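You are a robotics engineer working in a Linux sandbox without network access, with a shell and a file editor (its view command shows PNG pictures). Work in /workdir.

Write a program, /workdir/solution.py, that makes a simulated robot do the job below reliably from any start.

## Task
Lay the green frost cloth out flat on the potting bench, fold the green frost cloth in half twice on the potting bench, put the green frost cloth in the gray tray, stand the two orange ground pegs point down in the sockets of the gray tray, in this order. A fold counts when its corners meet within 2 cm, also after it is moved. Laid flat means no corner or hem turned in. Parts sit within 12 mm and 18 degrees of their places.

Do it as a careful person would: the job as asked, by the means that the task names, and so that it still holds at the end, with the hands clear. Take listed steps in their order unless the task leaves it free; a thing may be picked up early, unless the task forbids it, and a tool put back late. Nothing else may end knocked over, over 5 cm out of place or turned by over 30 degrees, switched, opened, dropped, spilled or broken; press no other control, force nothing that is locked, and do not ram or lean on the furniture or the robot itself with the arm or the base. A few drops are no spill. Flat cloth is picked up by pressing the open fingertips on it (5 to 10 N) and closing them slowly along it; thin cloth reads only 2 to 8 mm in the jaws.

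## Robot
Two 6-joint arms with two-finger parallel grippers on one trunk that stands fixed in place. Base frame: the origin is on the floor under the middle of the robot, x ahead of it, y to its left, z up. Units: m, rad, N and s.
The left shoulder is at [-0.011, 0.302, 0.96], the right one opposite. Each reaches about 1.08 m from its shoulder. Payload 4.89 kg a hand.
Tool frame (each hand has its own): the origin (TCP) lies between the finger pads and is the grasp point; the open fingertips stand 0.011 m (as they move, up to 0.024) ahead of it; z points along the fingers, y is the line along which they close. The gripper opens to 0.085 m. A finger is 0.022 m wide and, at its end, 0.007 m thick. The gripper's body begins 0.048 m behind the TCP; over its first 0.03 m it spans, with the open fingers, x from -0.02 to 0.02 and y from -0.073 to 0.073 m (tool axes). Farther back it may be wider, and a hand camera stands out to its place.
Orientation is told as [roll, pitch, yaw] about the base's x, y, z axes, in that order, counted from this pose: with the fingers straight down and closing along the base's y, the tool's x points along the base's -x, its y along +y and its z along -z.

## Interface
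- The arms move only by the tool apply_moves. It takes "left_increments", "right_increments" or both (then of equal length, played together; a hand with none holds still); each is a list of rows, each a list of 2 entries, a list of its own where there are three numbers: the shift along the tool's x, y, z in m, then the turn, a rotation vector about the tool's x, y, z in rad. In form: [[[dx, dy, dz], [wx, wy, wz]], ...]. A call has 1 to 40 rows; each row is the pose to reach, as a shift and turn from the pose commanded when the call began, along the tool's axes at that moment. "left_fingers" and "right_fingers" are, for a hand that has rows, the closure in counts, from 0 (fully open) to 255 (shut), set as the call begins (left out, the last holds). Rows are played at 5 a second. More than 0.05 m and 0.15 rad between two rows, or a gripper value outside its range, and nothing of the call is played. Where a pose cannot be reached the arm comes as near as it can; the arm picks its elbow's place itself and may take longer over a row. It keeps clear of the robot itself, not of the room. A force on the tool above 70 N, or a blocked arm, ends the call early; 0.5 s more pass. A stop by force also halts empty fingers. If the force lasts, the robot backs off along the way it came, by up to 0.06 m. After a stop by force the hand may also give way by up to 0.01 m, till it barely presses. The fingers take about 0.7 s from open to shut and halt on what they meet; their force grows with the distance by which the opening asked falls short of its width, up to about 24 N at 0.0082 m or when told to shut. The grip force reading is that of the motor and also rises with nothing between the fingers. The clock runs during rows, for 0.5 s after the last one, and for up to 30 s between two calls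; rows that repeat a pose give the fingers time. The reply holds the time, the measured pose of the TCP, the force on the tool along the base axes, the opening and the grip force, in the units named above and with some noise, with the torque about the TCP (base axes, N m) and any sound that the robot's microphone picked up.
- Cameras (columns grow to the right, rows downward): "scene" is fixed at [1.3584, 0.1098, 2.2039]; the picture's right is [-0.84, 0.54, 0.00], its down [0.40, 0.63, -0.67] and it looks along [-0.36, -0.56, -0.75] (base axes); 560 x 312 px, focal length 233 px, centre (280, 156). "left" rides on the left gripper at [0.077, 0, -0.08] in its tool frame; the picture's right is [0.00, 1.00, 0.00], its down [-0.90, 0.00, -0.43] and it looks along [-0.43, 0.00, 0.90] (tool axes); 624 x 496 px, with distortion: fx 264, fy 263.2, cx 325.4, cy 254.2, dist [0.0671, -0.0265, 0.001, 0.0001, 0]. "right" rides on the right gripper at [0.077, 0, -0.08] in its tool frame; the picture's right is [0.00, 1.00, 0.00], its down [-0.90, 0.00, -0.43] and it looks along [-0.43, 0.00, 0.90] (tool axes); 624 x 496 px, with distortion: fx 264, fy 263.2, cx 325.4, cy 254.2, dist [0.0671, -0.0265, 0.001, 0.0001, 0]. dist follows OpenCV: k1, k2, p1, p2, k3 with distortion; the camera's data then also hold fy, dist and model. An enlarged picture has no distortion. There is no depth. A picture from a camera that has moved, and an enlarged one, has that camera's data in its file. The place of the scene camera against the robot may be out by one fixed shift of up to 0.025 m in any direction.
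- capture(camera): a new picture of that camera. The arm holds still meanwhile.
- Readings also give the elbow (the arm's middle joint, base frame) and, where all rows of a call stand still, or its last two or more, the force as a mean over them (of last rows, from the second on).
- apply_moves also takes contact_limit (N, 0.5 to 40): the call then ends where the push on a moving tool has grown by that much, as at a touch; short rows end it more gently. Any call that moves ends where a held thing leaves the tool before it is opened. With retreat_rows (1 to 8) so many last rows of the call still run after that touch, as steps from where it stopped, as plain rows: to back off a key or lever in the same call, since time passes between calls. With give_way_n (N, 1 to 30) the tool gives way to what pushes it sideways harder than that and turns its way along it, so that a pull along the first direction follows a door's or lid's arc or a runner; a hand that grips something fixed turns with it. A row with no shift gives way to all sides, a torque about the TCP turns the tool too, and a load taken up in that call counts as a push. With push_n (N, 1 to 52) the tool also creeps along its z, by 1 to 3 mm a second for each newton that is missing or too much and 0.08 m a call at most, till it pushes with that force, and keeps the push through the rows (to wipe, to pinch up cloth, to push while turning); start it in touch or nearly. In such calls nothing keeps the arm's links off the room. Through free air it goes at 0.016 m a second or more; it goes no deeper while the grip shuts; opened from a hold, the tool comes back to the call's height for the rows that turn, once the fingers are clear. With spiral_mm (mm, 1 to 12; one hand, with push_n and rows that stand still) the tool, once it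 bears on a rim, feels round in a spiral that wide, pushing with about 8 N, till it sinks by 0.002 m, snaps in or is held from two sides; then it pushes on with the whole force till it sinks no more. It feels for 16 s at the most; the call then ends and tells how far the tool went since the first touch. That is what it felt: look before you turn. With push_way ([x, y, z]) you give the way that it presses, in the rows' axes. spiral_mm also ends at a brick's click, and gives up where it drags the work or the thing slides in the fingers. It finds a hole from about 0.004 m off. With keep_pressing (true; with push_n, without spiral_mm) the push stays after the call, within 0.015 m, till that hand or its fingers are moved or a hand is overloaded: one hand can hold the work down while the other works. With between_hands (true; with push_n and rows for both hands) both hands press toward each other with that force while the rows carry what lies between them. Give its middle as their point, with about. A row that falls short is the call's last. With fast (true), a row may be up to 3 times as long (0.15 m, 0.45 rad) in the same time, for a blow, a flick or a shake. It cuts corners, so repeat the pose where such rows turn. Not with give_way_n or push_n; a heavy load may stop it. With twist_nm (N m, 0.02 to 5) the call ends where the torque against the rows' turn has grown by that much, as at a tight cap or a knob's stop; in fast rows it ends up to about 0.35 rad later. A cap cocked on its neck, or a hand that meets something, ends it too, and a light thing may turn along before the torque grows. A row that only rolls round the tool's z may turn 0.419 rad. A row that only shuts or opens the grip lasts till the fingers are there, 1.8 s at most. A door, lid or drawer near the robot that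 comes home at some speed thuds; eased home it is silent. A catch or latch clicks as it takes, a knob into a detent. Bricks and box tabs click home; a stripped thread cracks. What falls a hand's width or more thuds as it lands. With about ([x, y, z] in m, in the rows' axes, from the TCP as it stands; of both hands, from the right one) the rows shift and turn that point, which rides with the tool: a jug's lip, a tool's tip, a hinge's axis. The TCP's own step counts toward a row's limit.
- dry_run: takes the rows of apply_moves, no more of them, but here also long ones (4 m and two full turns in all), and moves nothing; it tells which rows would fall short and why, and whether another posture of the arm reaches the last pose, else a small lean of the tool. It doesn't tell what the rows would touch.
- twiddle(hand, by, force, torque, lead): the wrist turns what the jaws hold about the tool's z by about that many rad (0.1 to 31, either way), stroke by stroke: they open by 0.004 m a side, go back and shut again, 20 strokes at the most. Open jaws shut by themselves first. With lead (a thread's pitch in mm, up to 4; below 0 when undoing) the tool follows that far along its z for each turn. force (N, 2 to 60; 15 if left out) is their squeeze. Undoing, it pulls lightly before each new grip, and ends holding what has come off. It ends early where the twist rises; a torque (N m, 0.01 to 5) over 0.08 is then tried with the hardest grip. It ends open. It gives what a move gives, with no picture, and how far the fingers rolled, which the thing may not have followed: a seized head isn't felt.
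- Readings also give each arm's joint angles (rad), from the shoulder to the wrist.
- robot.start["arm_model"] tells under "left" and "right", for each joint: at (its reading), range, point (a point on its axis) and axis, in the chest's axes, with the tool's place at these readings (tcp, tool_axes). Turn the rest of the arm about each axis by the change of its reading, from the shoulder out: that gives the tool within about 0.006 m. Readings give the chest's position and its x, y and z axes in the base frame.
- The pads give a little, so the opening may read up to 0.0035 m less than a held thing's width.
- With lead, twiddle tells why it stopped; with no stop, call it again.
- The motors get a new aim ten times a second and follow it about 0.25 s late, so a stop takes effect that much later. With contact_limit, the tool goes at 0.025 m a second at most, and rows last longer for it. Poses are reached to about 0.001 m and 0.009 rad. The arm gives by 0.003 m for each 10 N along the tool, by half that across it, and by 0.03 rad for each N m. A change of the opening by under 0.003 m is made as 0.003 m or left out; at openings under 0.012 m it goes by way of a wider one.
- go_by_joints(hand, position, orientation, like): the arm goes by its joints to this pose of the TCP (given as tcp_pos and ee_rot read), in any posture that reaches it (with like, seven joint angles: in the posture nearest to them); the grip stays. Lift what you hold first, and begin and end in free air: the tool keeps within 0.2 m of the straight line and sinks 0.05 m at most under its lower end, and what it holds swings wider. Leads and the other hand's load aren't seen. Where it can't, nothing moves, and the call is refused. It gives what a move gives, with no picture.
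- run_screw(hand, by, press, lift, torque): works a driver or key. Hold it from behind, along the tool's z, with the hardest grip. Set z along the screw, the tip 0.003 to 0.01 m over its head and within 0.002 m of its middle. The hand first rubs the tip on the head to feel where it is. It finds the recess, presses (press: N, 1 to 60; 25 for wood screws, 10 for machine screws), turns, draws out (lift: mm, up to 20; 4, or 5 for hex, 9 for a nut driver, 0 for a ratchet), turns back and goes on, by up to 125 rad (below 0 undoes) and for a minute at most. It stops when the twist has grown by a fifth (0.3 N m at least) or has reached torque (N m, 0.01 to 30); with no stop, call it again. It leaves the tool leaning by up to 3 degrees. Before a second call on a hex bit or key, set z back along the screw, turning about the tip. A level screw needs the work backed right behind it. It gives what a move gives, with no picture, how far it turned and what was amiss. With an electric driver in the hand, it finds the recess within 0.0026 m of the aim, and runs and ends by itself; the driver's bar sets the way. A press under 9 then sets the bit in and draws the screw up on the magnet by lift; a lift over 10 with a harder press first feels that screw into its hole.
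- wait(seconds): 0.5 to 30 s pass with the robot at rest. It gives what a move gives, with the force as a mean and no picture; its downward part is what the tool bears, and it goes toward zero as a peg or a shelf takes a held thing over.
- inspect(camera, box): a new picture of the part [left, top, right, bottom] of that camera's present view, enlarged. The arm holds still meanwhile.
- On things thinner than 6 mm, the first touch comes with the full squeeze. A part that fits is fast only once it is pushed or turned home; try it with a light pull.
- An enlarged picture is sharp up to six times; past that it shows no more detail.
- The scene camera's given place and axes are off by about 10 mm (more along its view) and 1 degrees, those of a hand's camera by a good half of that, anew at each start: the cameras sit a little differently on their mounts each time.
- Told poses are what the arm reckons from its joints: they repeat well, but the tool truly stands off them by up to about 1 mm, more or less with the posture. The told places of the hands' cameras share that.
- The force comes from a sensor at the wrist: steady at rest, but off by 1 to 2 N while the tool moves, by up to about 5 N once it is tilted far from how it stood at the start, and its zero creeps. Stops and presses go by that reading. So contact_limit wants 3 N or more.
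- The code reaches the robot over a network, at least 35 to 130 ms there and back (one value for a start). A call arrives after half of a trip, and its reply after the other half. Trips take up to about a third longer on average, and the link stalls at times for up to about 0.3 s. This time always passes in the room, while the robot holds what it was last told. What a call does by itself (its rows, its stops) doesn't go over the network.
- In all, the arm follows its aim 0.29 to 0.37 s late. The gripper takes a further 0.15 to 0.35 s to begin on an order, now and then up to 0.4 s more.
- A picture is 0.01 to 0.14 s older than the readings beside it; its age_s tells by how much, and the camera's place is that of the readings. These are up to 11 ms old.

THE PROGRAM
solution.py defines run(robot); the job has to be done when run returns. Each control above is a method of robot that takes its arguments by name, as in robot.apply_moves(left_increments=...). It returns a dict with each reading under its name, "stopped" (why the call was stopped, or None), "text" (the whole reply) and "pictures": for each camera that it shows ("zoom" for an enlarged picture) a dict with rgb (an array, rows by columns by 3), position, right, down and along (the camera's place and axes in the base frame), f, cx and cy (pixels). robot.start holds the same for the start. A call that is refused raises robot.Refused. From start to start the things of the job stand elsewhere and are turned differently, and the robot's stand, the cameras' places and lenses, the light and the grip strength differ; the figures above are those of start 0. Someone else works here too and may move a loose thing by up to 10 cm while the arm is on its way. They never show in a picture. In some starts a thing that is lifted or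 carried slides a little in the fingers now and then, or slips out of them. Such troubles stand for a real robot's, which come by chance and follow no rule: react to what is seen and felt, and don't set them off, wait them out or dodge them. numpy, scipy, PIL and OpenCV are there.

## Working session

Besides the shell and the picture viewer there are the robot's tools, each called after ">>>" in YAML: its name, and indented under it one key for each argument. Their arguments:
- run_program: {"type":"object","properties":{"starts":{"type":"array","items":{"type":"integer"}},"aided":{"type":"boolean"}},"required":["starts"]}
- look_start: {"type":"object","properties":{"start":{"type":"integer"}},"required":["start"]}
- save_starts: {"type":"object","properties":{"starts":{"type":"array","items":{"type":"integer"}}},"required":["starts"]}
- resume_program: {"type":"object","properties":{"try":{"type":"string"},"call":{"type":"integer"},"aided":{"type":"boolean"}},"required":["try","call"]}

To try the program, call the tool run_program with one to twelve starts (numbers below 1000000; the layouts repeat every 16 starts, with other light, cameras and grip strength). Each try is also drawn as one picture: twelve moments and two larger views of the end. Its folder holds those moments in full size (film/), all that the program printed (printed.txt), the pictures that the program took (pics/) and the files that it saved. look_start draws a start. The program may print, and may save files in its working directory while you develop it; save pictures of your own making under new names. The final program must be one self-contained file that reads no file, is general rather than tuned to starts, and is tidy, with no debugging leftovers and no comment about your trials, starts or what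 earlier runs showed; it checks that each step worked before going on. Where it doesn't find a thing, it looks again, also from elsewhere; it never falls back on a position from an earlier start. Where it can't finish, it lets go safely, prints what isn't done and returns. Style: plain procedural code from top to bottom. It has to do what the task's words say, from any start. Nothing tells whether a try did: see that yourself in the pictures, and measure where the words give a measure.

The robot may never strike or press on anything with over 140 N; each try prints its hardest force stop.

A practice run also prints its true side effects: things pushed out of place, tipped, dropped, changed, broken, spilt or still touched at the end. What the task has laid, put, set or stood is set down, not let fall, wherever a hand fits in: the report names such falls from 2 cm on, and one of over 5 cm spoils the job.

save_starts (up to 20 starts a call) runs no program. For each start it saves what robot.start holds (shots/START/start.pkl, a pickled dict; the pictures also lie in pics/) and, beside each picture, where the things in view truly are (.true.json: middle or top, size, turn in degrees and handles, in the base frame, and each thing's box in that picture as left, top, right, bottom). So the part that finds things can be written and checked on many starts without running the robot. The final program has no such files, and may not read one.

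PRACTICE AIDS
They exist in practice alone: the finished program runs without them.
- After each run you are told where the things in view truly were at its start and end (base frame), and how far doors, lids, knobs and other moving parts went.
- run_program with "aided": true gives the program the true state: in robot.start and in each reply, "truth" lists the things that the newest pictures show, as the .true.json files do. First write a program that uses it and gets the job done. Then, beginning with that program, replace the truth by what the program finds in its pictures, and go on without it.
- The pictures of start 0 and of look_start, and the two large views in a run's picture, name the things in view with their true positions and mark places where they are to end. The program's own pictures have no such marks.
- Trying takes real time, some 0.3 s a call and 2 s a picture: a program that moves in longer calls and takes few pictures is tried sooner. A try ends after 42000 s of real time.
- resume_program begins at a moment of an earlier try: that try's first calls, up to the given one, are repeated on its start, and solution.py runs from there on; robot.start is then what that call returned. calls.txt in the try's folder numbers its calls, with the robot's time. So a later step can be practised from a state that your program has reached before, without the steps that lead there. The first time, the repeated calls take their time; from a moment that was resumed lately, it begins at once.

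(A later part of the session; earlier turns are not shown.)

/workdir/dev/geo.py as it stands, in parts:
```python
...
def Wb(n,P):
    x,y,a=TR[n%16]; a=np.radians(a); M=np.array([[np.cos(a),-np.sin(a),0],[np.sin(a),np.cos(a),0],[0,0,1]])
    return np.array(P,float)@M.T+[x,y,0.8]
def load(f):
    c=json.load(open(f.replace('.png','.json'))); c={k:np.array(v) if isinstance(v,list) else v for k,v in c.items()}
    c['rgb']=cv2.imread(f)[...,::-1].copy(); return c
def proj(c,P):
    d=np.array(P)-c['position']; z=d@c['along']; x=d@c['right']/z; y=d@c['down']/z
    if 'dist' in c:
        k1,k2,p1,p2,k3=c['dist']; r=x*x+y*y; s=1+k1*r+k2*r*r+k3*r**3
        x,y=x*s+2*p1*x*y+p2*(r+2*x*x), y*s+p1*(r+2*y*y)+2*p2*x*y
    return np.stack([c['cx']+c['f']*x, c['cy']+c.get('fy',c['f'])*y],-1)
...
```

View /workdir/dev/m.png

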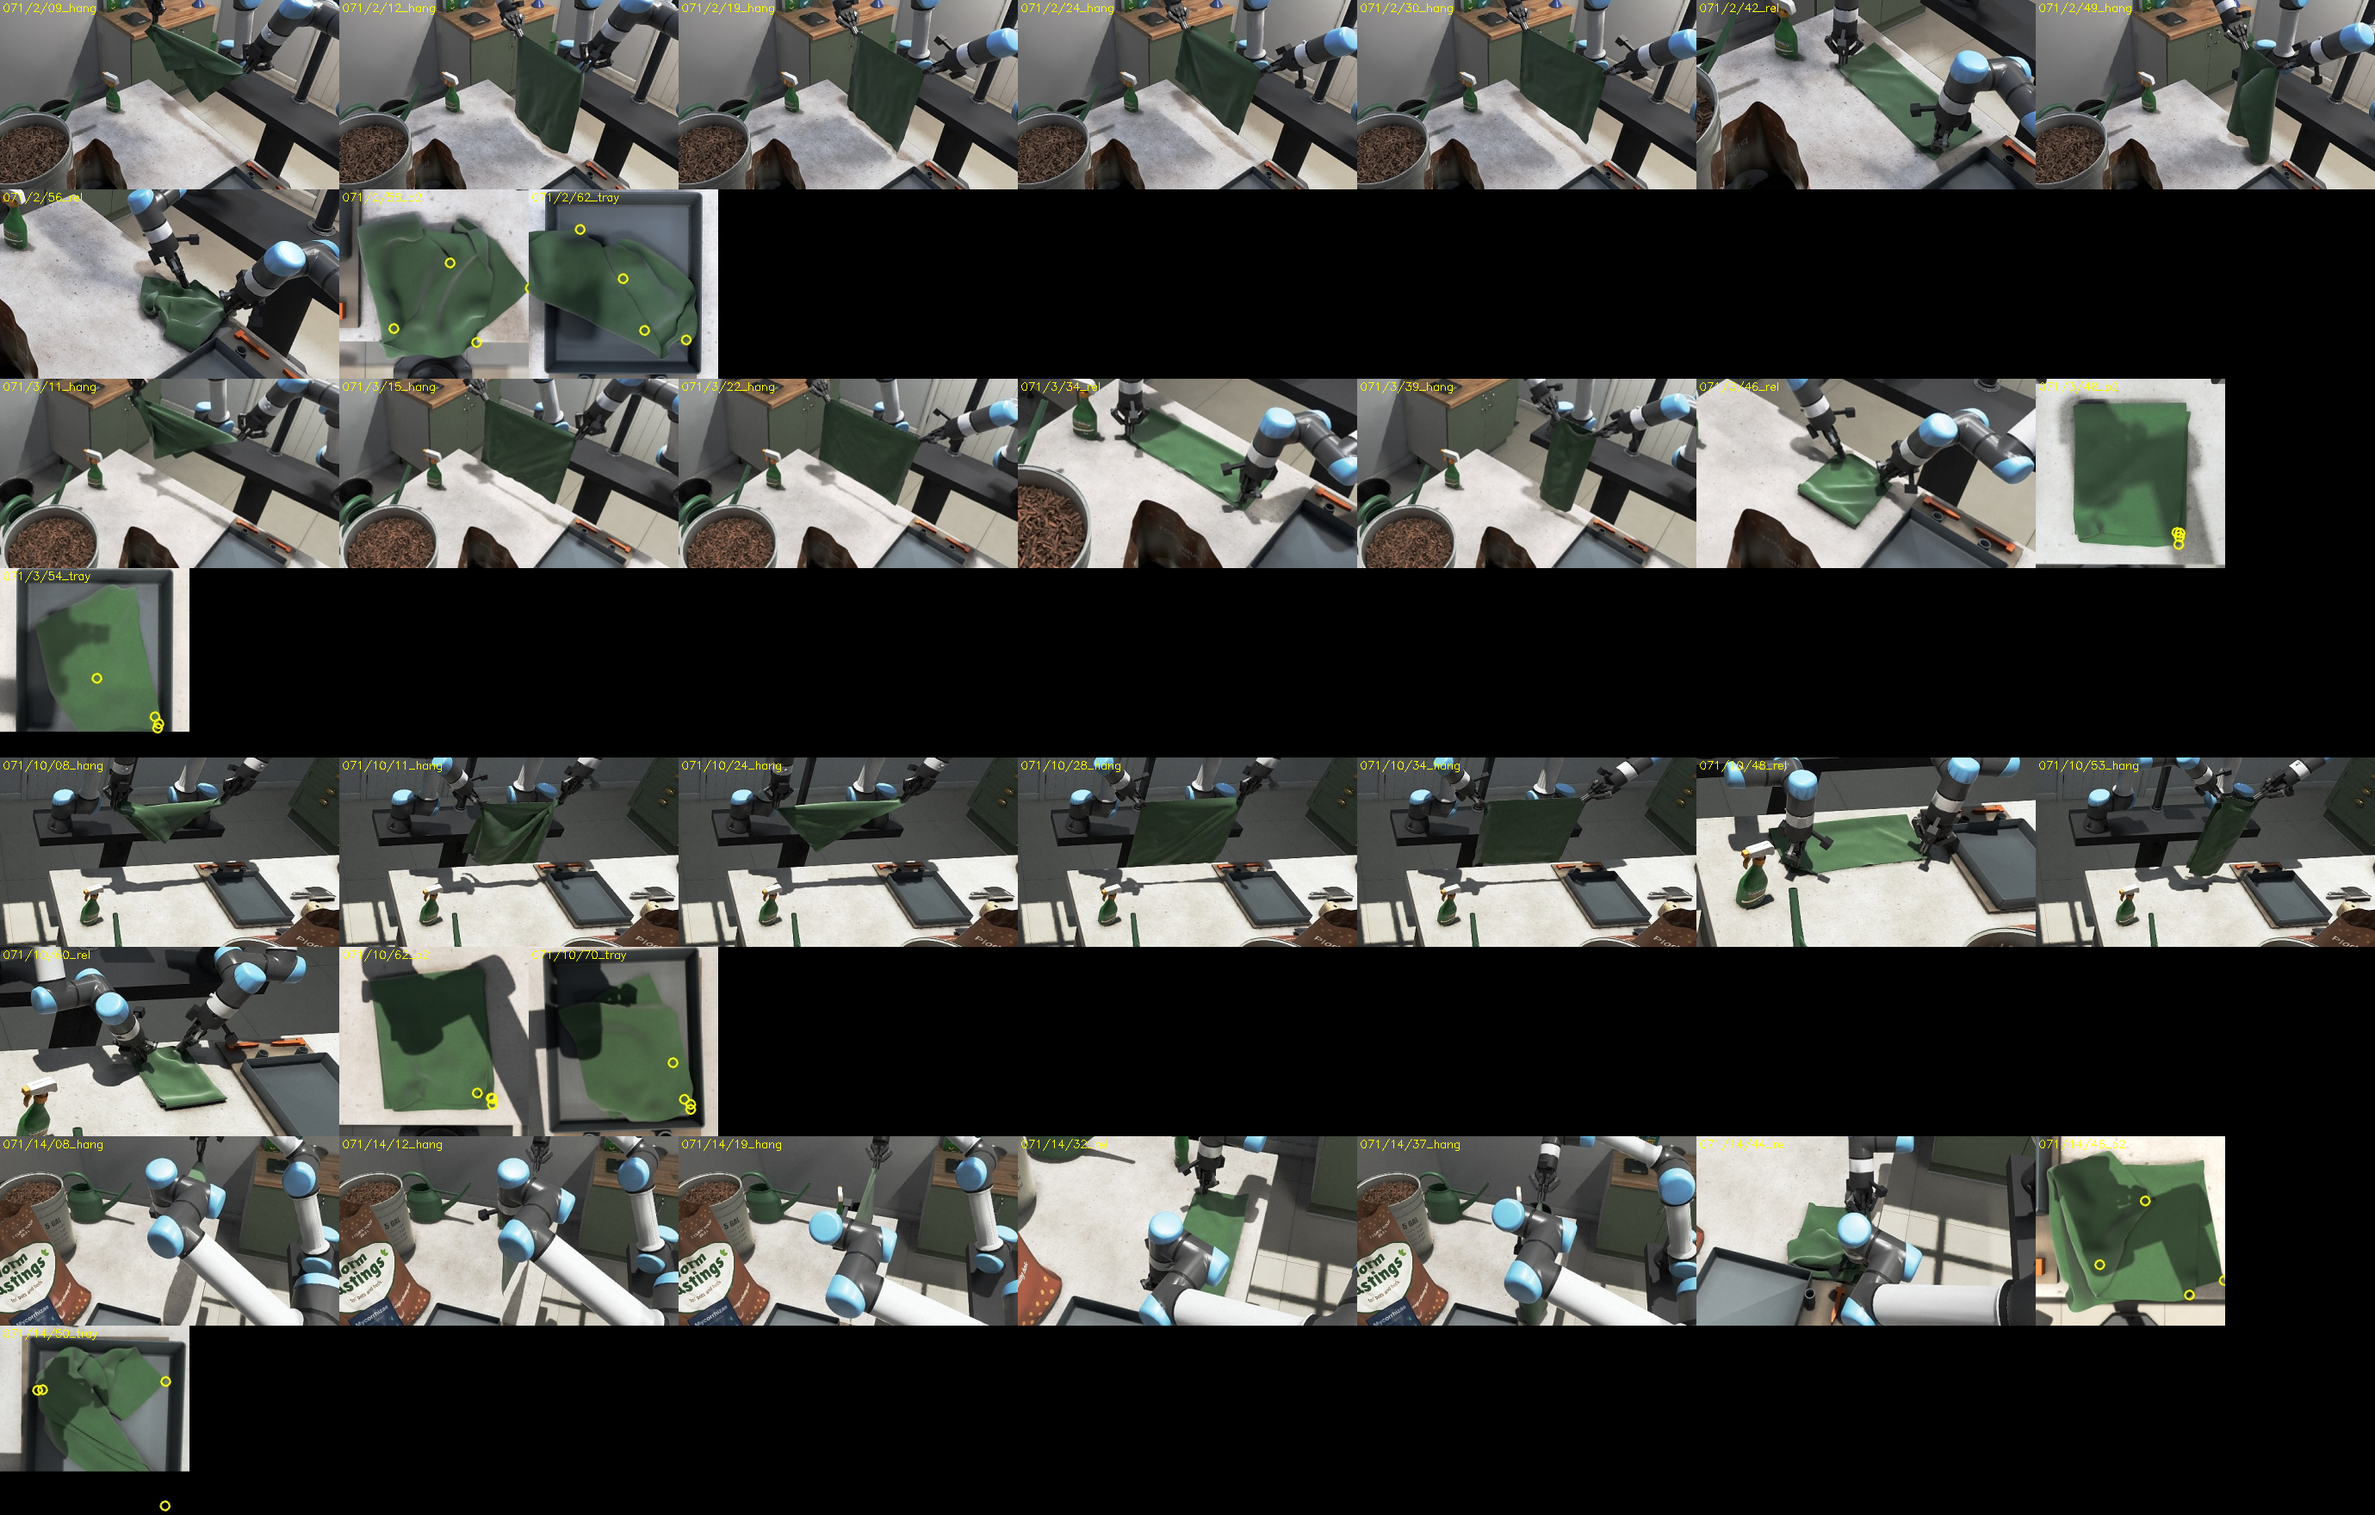

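```bash
cd /workdir
cat dev/geo.py; cat dev/mock.py | head -95; cat dev/mock2.py; ls shots shots/11 shots/11/pics
```

```text
import numpy as np, cv2, json, pickle, glob
TR={0:(0.864,-0.05,0),1:(0.752,-0.399,-45),2:(0.764,0.25,0),3:(0.814,0.2,0),4:(0.714,0.2,0),5:(0.914,0.2,0),6:(0.764,0.25,0),7:(0.714,0.2,0),8:(0.714,0.3,0),9:(0.823,-0.328,-45),10:(0.714,0.35,0),11:(0.514,0.3,0),12:(0.714,0.3,0),13:(0.814,0.15,0),14:(0.864,0.25,0),15:(0.664,0.25,0)}
def Wb(n,P):
    x,y,a=TR[n%16]; a=np.radians(a); M=np.array([[np.cos(a),-np.sin(a),0],[np.sin(a),np.cos(a),0],[0,0,1]])
    return np.array(P,float)@M.T+[x,y,0.8]
def load(f):
    c=json.load(open(f.replace('.png','.json'))); c={k:np.array(v) if isinstance(v,list) else v for k,v in c.items()}
    c['rgb']=cv2.imread(f)[...,::-1].copy(); return c
def proj(c,P):
    d=np.array(P)-c['position']; z=d@c['along']; x=d@c['right']/z; y=d@c['down']/z
    if 'dist' in c:
        k1,k2,p1,p2,k3=c['dist']; r=x*x+y*y; s=1+k1*r+k2*r*r+k3*r**3
        x,y=x*s+2*p1*x*y+p2*(r+2*x*x), y*s+p1*(r+2*y*y)+2*p2*x*y
    return np.stack([c['cx']+c['f']*x, c['cy']+c.get('fy',c['f'])*y],-1)
def ray(c,uv):
    K=np.array([[c['f'],0,c['cx']],[0,c.get('fy',c['f']),c['cy']],[0,0,1]])
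    x,y=cv2.undistortPoints(np.array([[uv]],float),K,c.get('dist',np.zeros(5)))[0,0]
    return x*c['right']+y*c['down']+c['along']
import sys, inspect, time
exec(open('/workdir/dev/kin.py').read().split("def skeleton")[0])
for f in 'flat fold pegs'.split(): exec(open('/workdir/dev/%s.py' % f).read())
scene2 = shown = scene = pairs = spread_of = keep = lambda *a, **k: None
look = lambda *a: None
near = lambda h: ''
D = SimpleNamespace(truth=None)
G = SimpleNamespace(poly=None, pose={}, spans=[], bad={}, polys=[])
def setnow():
    for h in HANDS:
        p, a = G.pose[h]
        S.now[h+'_tcp_pos'] = S.origin + S.axes @ p; S.now[h+'_ee_rot'] = Rotation.from_matrix(S.axes @ a @ DOWN).as_euler('xyz')
def flag(kind, v):
    st = [f.function for f in inspect.stack(0)[2:8] if f.function not in ('move', 'act', 'check', 'carry', '<module>', 'flag', 'rise', 'grip')][:2]
    k = (kind, '<'.join(st))
    if v > 0 and v > G.bad.get(k, (0,))[0]: G.bad[k] = (round(float(v), 3), [G.pose[h][0].round(2).tolist() for h in HANDS])
def check():
    sk = {h: skeleton(h, *G.pose[h]) for h in HANDS}
    flag('arms', 0.18 - cdist(*sk.values()).min())
    for h in HANDS:
        p, a = G.pose[h]; flag('strain ' + h, strain(h, p, a)[0] - 0.003)
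        b = arm_span(h, p, a)[1]; side = np.array([*along(b+np.pi/2), 0]); ax = unit(np.cross(a[:, 2], side))
        flag('j5 ' + h, abs(a[:, 2] @ side) - 0.97)
        j6 = np.arctan2(a[:, 1] @ ax, a[:, 1] @ np.cross(ax, a[:, 2]))
        flag('j6 ' + h, abs(j6) - 2.95)
        body = np.vstack([sk[h][20:70], [p - t*a[:, 2] for t in (0.05, 0.1, 0.15)], p + a @ [0.077, 0, -0.08]])
        flag('bottle ' + h, 0.1 - cdist(body, [[0.056, -0.785, z] for z in (0.05, 0.1, 0.15, 0.19)]).min())
        flag('spout ' + h, 0.08 - cdist(body, [[0.23, -0.76, 0.26], [0.3, -0.7, 0.2]]).min())
        over = (body[:, 1] > -0.165) & (body[:, 1] < 0.165) & (np.abs(body[:, 0]) < 0.2)
        if over.any(): flag('tray ' + h, 0.095 - body[over, 2].min())
        flag('low ' + h, 0.04 - body[:, 2].min())
def act(name, **args):
    S.now['stopped'] = None; S.now['text'] = ''
    if name == 'apply_moves':
        start = dict(G.pose); hs = [h for h in HANDS if h+'_increments' in args]; n = len(args[hs[0]+'_increments'])
        for h in hs:
            if h+'_fingers' in args: S.now[h+'_opening'] = max(0.006 if D.__dict__.get('thick') else 0.002, 0.0853*(1-args[h+'_fingers']/255))
        for i in range(n):
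            for h in hs:
                d, w = args[h+'_increments'][i]; p, a = start[h]; new = p + a @ d, a @ Rotation.from_rotvec(w).as_matrix()
                k = 3 if args.get('fast') else 1; assert np.linalg.norm(new[0]-G.pose[h][0]) < 0.0501*k and Rotation.from_matrix(G.pose[h][1].T @ new[1]).magnitude() < 0.1501*k
                G.pose[h] = new
            check(); S.now['time'] += 0.2
            T = {h: G.pose[h][0] + TIP*G.pose[h][1][:, 2] for h in HANDS}
            if 'contact_limit' in args and (T[hs[0]][2] < 0 or (len(hs) == 2 and np.linalg.norm(T['left']-T['right']) > G.spans[0])):
                S.now['stopped'] = 'touch'
                if len(hs) == 2: G.spans.pop(0)
                break
        S.now['time'] += 0.7; setnow()
    return S.now
def zoom(hand, middle, half, height=0.002, cell=0.001):
    ticks = np.arange(-half, half, cell); x, y = np.meshgrid(middle[0]+ticks, middle[1]+ticks)
    rgb = np.full((*x.shape, 3), 180, np.uint8); c = np.array(middle[:2]) - half
    if G.polys and half > 0.3: G.poly = G.polys.pop(0)
    if half == 0.16 and G.pulls: G.pulls -= 1; cv2.fillPoly(rgb, [((np.array(rect(-0.3, -0.15, -0.22, -0.3))-c)/cell).round().astype(np.int32)], (60, 120, 70))
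    cv2.fillPoly(rgb, [((np.array(G.poly)-c)/cell).round().astype(np.int32)], (60, 120, 70))
    return SimpleNamespace(rgb=rgb, shown=np.ones(x.shape, bool), corner=c, cell=cell, x=x, y=y)
def rect(x0, x1, y0, y1): return [(x0, y0), (x0, y1), (x1, y1), (x1, y0)]
def find_tray():
    move(left=[eye_pose("left", (-0.2, 0, 0.32), 0.0, 0.0)], fingers=0); return SimpleNamespace(middle=np.zeros(2), yaw=0.0)
def begin(n):
    layout(n); G.bad = {}
    S.now = {'time': 0, **{h+k: v for h in HANDS for k, v in (('_opening', 0.085), ('_force', [0, 0, 0]))}}
    G.pose = {h: reaching(h, np.array(parked(h))) for h in HANDS}; setnow()
    S.aim = {h: np.array(parked(h)) for h in HANDS}; S.told = dict(G.pose)
    S.mount = {h: (np.array([0.077, 0, -0.08]), None) for h in HANDS}
def report(n, *a):
    print(n, 't %.0f' % S.now['time'], *a)
    for k, v in G.bad.items(): print('    ', *k, *v)
if __name__ == '__main__':
  for n in map(int, sys.argv[1:]):
    begin(n); r = []; D.thick = 0
    G.poly = rect(-0.2, -0.05, -0.3, -0.55); r.append(pick_corner('right', corners_of(overview())[0]))
    G.poly = [(-0.235, -0.25), (-0.19, -0.35), (-0.1, -0.35), (-0.12, -0.23)]; G.pulls = 4; r.append(take_tail())
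    S.turn = {h: np.pi/2 for h in HANDS}; G.spans = [0.55, 0.34]
    G.polys = [[(-0.264, -0.21), (-0.264, -0.73), (-0.06, -0.39)]]; spread(PLUMB, 0.6); clear_hands()
    G.poly = rect(-0.22, 0.1, -0.21, -0.58); r.append(take_hem(near_hem(overview()))); sl = 0.0
    xt = min(farthest('left', SIDE-0.02, LONG, 1.6), farthest('right', SIDE, 0.0, 0.2) + 0.045, 0.1) - 0.045; r.append(round(xt, 2))
    G.spans = [0.355, 0.435]; G.polys = [rect(-0.264, xt, -0.21, -0.58)]; spread(sl, 0.4); r.append(dict(S.turn)); clear_hands()
    G.poly = rect(-0.22, 0.1, -0.19, -0.64); take_hem(near_hem(overview())); G.spans = [0.435]; spread(sl, 0.48); clear_hands()
    e = min(FAR, farthest("left", SIDE, 0.01, 0.65))
    G.poly = rect(-0.264, min(e, 0.09), -0.19, -0.64); r.append(tidy_up(overview(), []))
    G.poly = [(-0.264, -0.19), (-0.264, -0.64), (0.1, -0.64), (0.09, -0.19)]; r.append(tidy_up(overview(), []))
    for p, i in (((0.125, -0.205), (-1, -1)), ((0.125, -0.63), (-1, 1)), ((-0.22, -0.205), (1, -1)), ((-0.22, -0.63), (1, 1))):
        c = SimpleNamespace(place=np.array(p), inward=unit(i)); r.append(bool(usable(c)) and turn_out(c))
    G.poly = rect(-0.23, 0.144, -0.19, -0.643); line = overview(); r.append(lies_flat(line)); G.spans = [0.435]; r.append(first_fold(line))
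    D.thick = 1; G.poly = rect(-0.22, -0.035, -0.19, -0.643); second_fold(overview())
    G.poly = rect(-0.22, -0.035, -0.24, -0.47); into_tray(overview())
    park('right'); move(left=[(-0.2, -0.2, 0.3, 0, 0, 0)], fingers=255); clear_hands()
    report(n, r)
exec(open('/workdir/dev/mock.py').read().split("if __name__")[0])
snap = lambda h: {'rgb': 0}
left_behind0 = left_behind
left_behind = lambda h, c: left_behind0(h, c) and False
laid_corner = lambda h, s, o: s
for n in map(int, sys.argv[1:]):
    begin(n); D.thick = 0; r = []
    note = lambda *a: print('   note', *a) if 'no stance' in str(a[0]) else None
    G.poly = rect(-0.22, 0.154, -0.18, -0.633); line = overview(); G.bad = {}; G.spans = [0.425]; r.append(first_fold(line))
    G.poly = rect(-0.243, -0.056, -0.18, -0.633); line = overview(); G.spans = [0.16]; r.append(second_fold(line))
    G.poly = rect(-0.235, -0.008, -0.2, -0.39); r.append(into_tray(overview()))
    report(n, r)
shots:
0
1
10
11
12
13
14
15
2
3
4
5
6
7
8
9

shots/11:
pics
start.pkl

shots/11/pics:
000_left.json
000_left.png
000_left.true.json
000_right.json
000_right.png
000_right.true.json
000_scene.json
000_scene.png
000_scene.true.json
```

```bash
cd /workdir; cat > dev/t10.py <<'E'
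exec(open('/workdir/dev/geo.py').read())
ims=[]
for n in (11,10,9,15):
    c=load('/workdir/shots/%d/pics/000_scene.png'%n); im=cv2.resize(c['rgb'][...,::-1],None,fx=4,fy=4,interpolation=cv2.INTER_CUBIC)
    P=lambda p: tuple(((proj(c,np.array(p,float))+0.5)*4).astype(int))
    for x,col in ((0.09,(0,0,255)),(-0.11,(0,255,255))):
        cv2.line(im,P((x,-0.52,0.8)),P((x,0.52,0.8)),col,1)
    cv2.line(im,P(Wb(n,(-0.264,-0.8,0))),P(Wb(n,(-0.264,0.3,0))),(0,255,0),1)
    u,v=P((0.1,0,0.8)); ims.append(cv2.getRectSubPix(im,(800,500),(u,v)))
cv2.imwrite('/workdir/dev/m.png',np.vstack([np.hstack(ims[:2]),np.hstack(ims[2:])]))
E
python3 dev/t10.py; cat dev/kin.py | head -20
```

```text
import sys, pickle, numpy as np
np.set_printoptions(suppress=True, precision=3, linewidth=200)
exec(open('/workdir/dev/core.py').read())
note = lambda *a: None
LAY = {0:(0.864,-0.05,0),1:(0.752,-0.399,-45),9:(0.823,-0.328,-45),2:(0.764,0.25,0),3:(0.814,0.2,0),7:(0.714,0.2,0),5:(0.914,0.2,0),8:(0.714,0.3,0),10:(0.714,0.35,0),11:(0.514,0.3,0),13:(0.814,0.15,0),14:(0.864,0.25,0),15:(0.664,0.25,0)}
def layout(n):
    x, y, a = LAY[n]; S.origin = np.array([x, y, 0.8]); S.axes = Rotation.from_euler('z', np.radians(a)).as_matrix()
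    S.shoulder = {h: to_bench([0.06, s*0.42, 0.96]) for h, s in zip(HANDS, (1, -1))}
def skeleton(hand, place, axes):
    span, bearing = arm_span(hand, place, axes)
    side = np.array([*along(bearing + np.pi / 2), 0]); offset = (-0.134 if hand == 'left' else 0.134) * side
    base, centre = S.shoulder[hand], place - 0.242 * axes[:, 2]
    wrist = centre - 0.1 * unit(np.cross(axes[:, 2], side))
    way = unit(wrist - offset - base); run = min(0.425, (span**2 + 0.425**2 - 0.392**2) / (2*span))
    elbow = base + run*way + np.sqrt(0.425**2 - run**2) * np.cross(way, side)
    joints = np.array([base, base+offset, elbow+offset, elbow, wrist-offset, wrist, centre, place-0.06*axes[:, 2], place+axes@[0.06, 0, -0.08]])
    return np.concatenate([np.linspace(a, b, 12) for a, b in zip(joints, joints[1:])])
def clearance(l, r, names=False):
    P = {h: np.array([*p, 0, 0, 0][:6], float) for h, p in zip(HANDS, (l, r))}
    a, b = (skeleton(h, P[h][:3], reaching(h, P[h])) for h in HANDS)Traceback (most recent call last):
  File "/workdir/dev/t10.py", line 9, in <module>
    u,v=P((0.1,0,0.8)); ims.append(cv2.getRectSubPix(im,(800,500),(u,v)))
                                   ~~~~~~~~~~~~~~~~~^^^^^^^^^^^^^^^^^^^^
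cv2.error: OpenCV(4.12.0) :-1: error: (-5:Bad argument) in function 'getRectSubPix'
> Overload resolution failed:
>  - Can't parse 'center'. Sequence item with index 0 has a wrong type
>  - Can't parse 'center'. Sequence item with index 0 has a wrong type
```

View /workdir/dev/m.png

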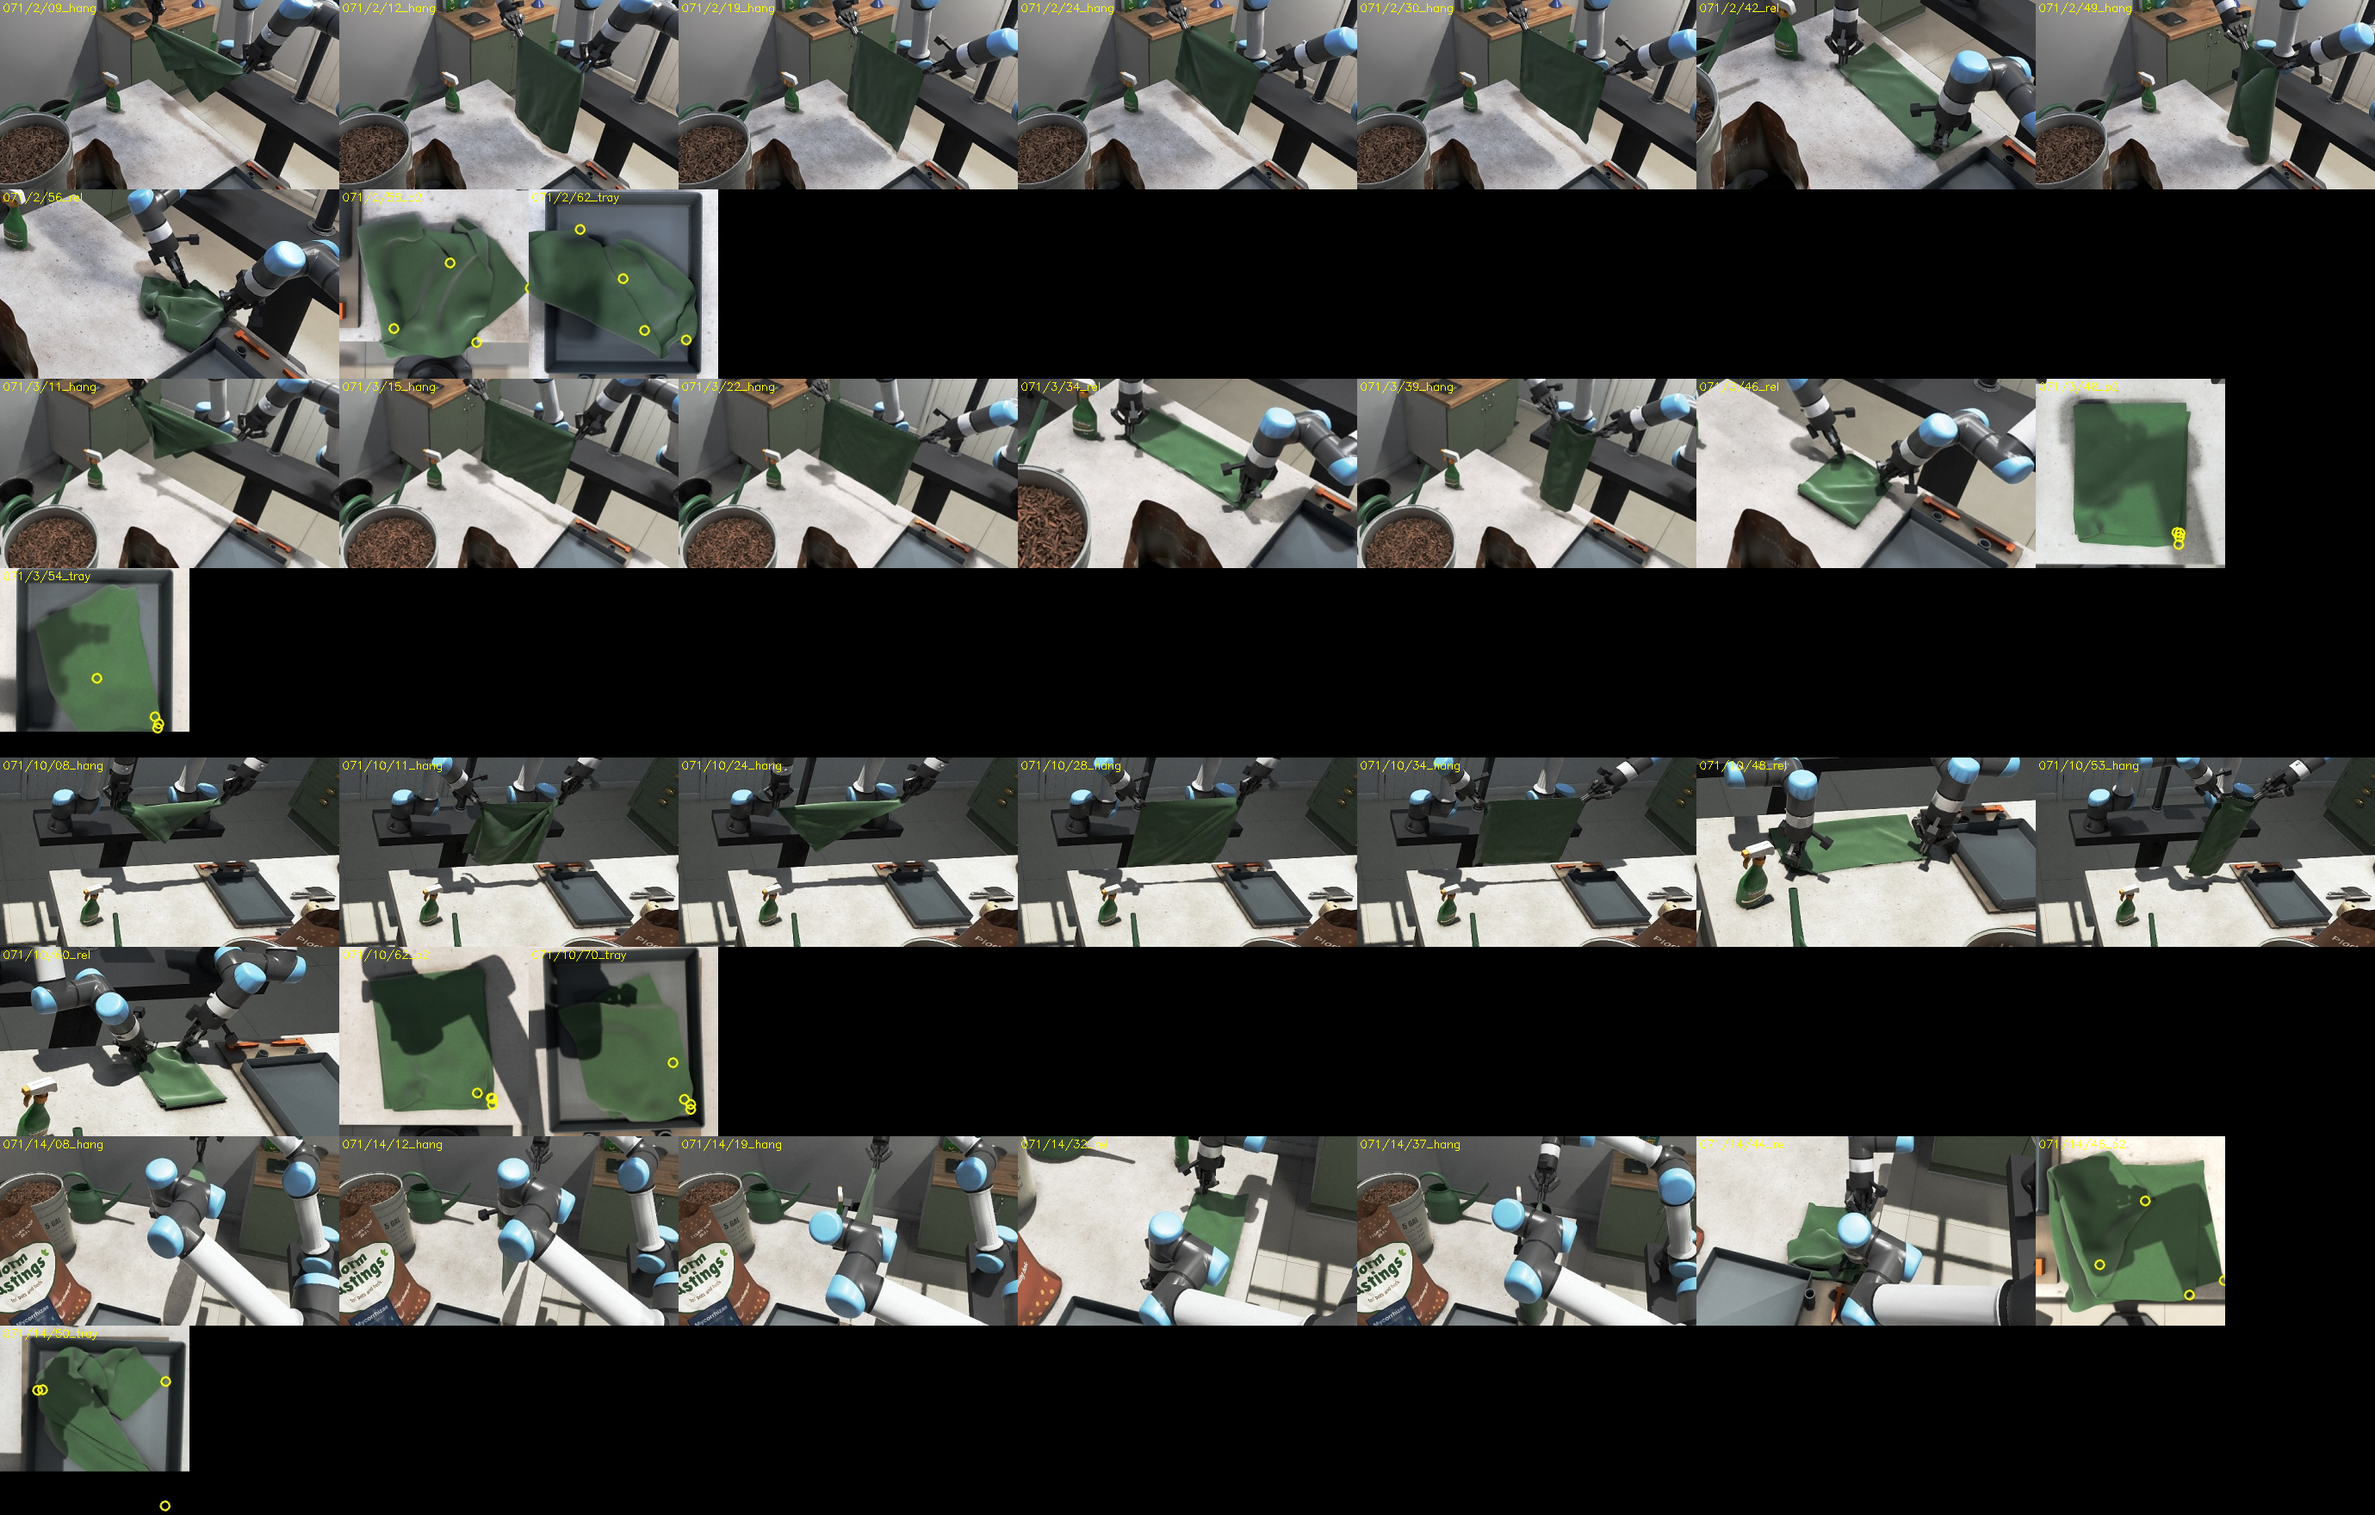

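```bash
cd /workdir; sed -i 's/(u,v)))/(float(u),float(v))))/; s/(800,500)/(640,400)/; s/((0.09,(0,0,255)),(-0.11,(0,255,255)))/((0.16,(0,0,255)),(-0.04,(0,255,255)))/' dev/t10.py; python3 dev/t10.py && echo ok
```

```text
ok
```

View /workdir/dev/m.png

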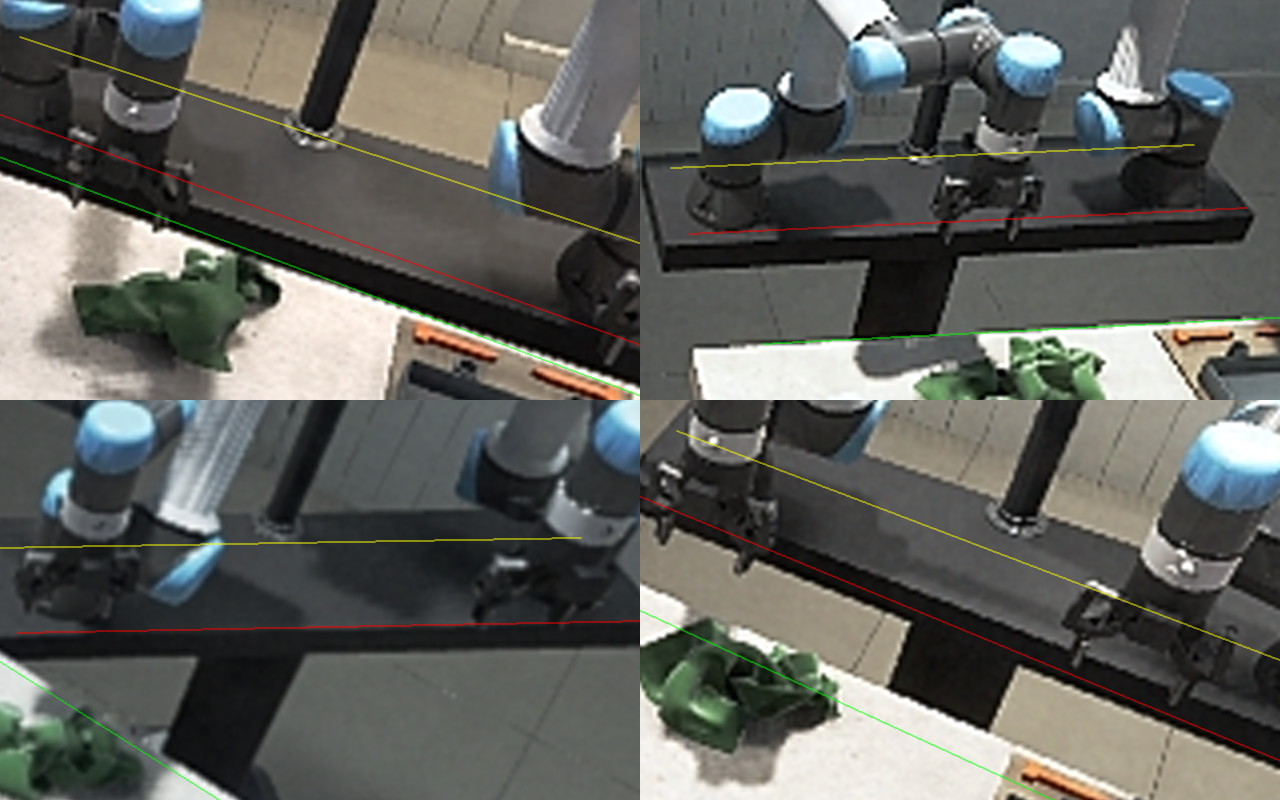

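```bash
cd /workdir; cp dev/fold.py dev/fold_dir.py; cp dev/main.py dev/main_dir.py
python3 - <<'E'
exec(open('dev/ed.py').read())
print(open('dev/ed.py').read())
E
grep -n "" runs/071_start14/calls.txt | awk '{print}' | sed -n 1,3p; grep -E " 21[0-9]\.[0-9]" runs/071_start14/calls.txt | cut -c1-110 | head; sed -n 1,40p dev/pegs.py | head -5
```

```text
def sub(f, a, b, n=1):
    f = '/workdir/dev/%s.py' % f; s = open(f).read(); assert s.count(a) >= 1, (f, a[:60]); open(f, 'w').write(s.replace(a, b) if n == 0 else s.replace(a, b, n))
def cut(f, start, end, new):
    f = '/workdir/dev/%s.py' % f; s = open(f).read(); i = s.index(start); j = s.index(end, i) if end else len(s); open(f, 'w').write(s[:i] + new + s[j:])

1:1 2.5 s apply_moves
2:2 4.6 s apply_moves
3:3 4.6 s inspect
104 210.4 s apply_moves
105 213.9 s apply_moves
106 213.9 s inspect
107 216.3 s apply_moves
108 216.3 s inspect
109 218.1 s apply_moves
110 219.9 s apply_moves


# -------------------------------------------------------------------- pegs

PEG = 0.096
```

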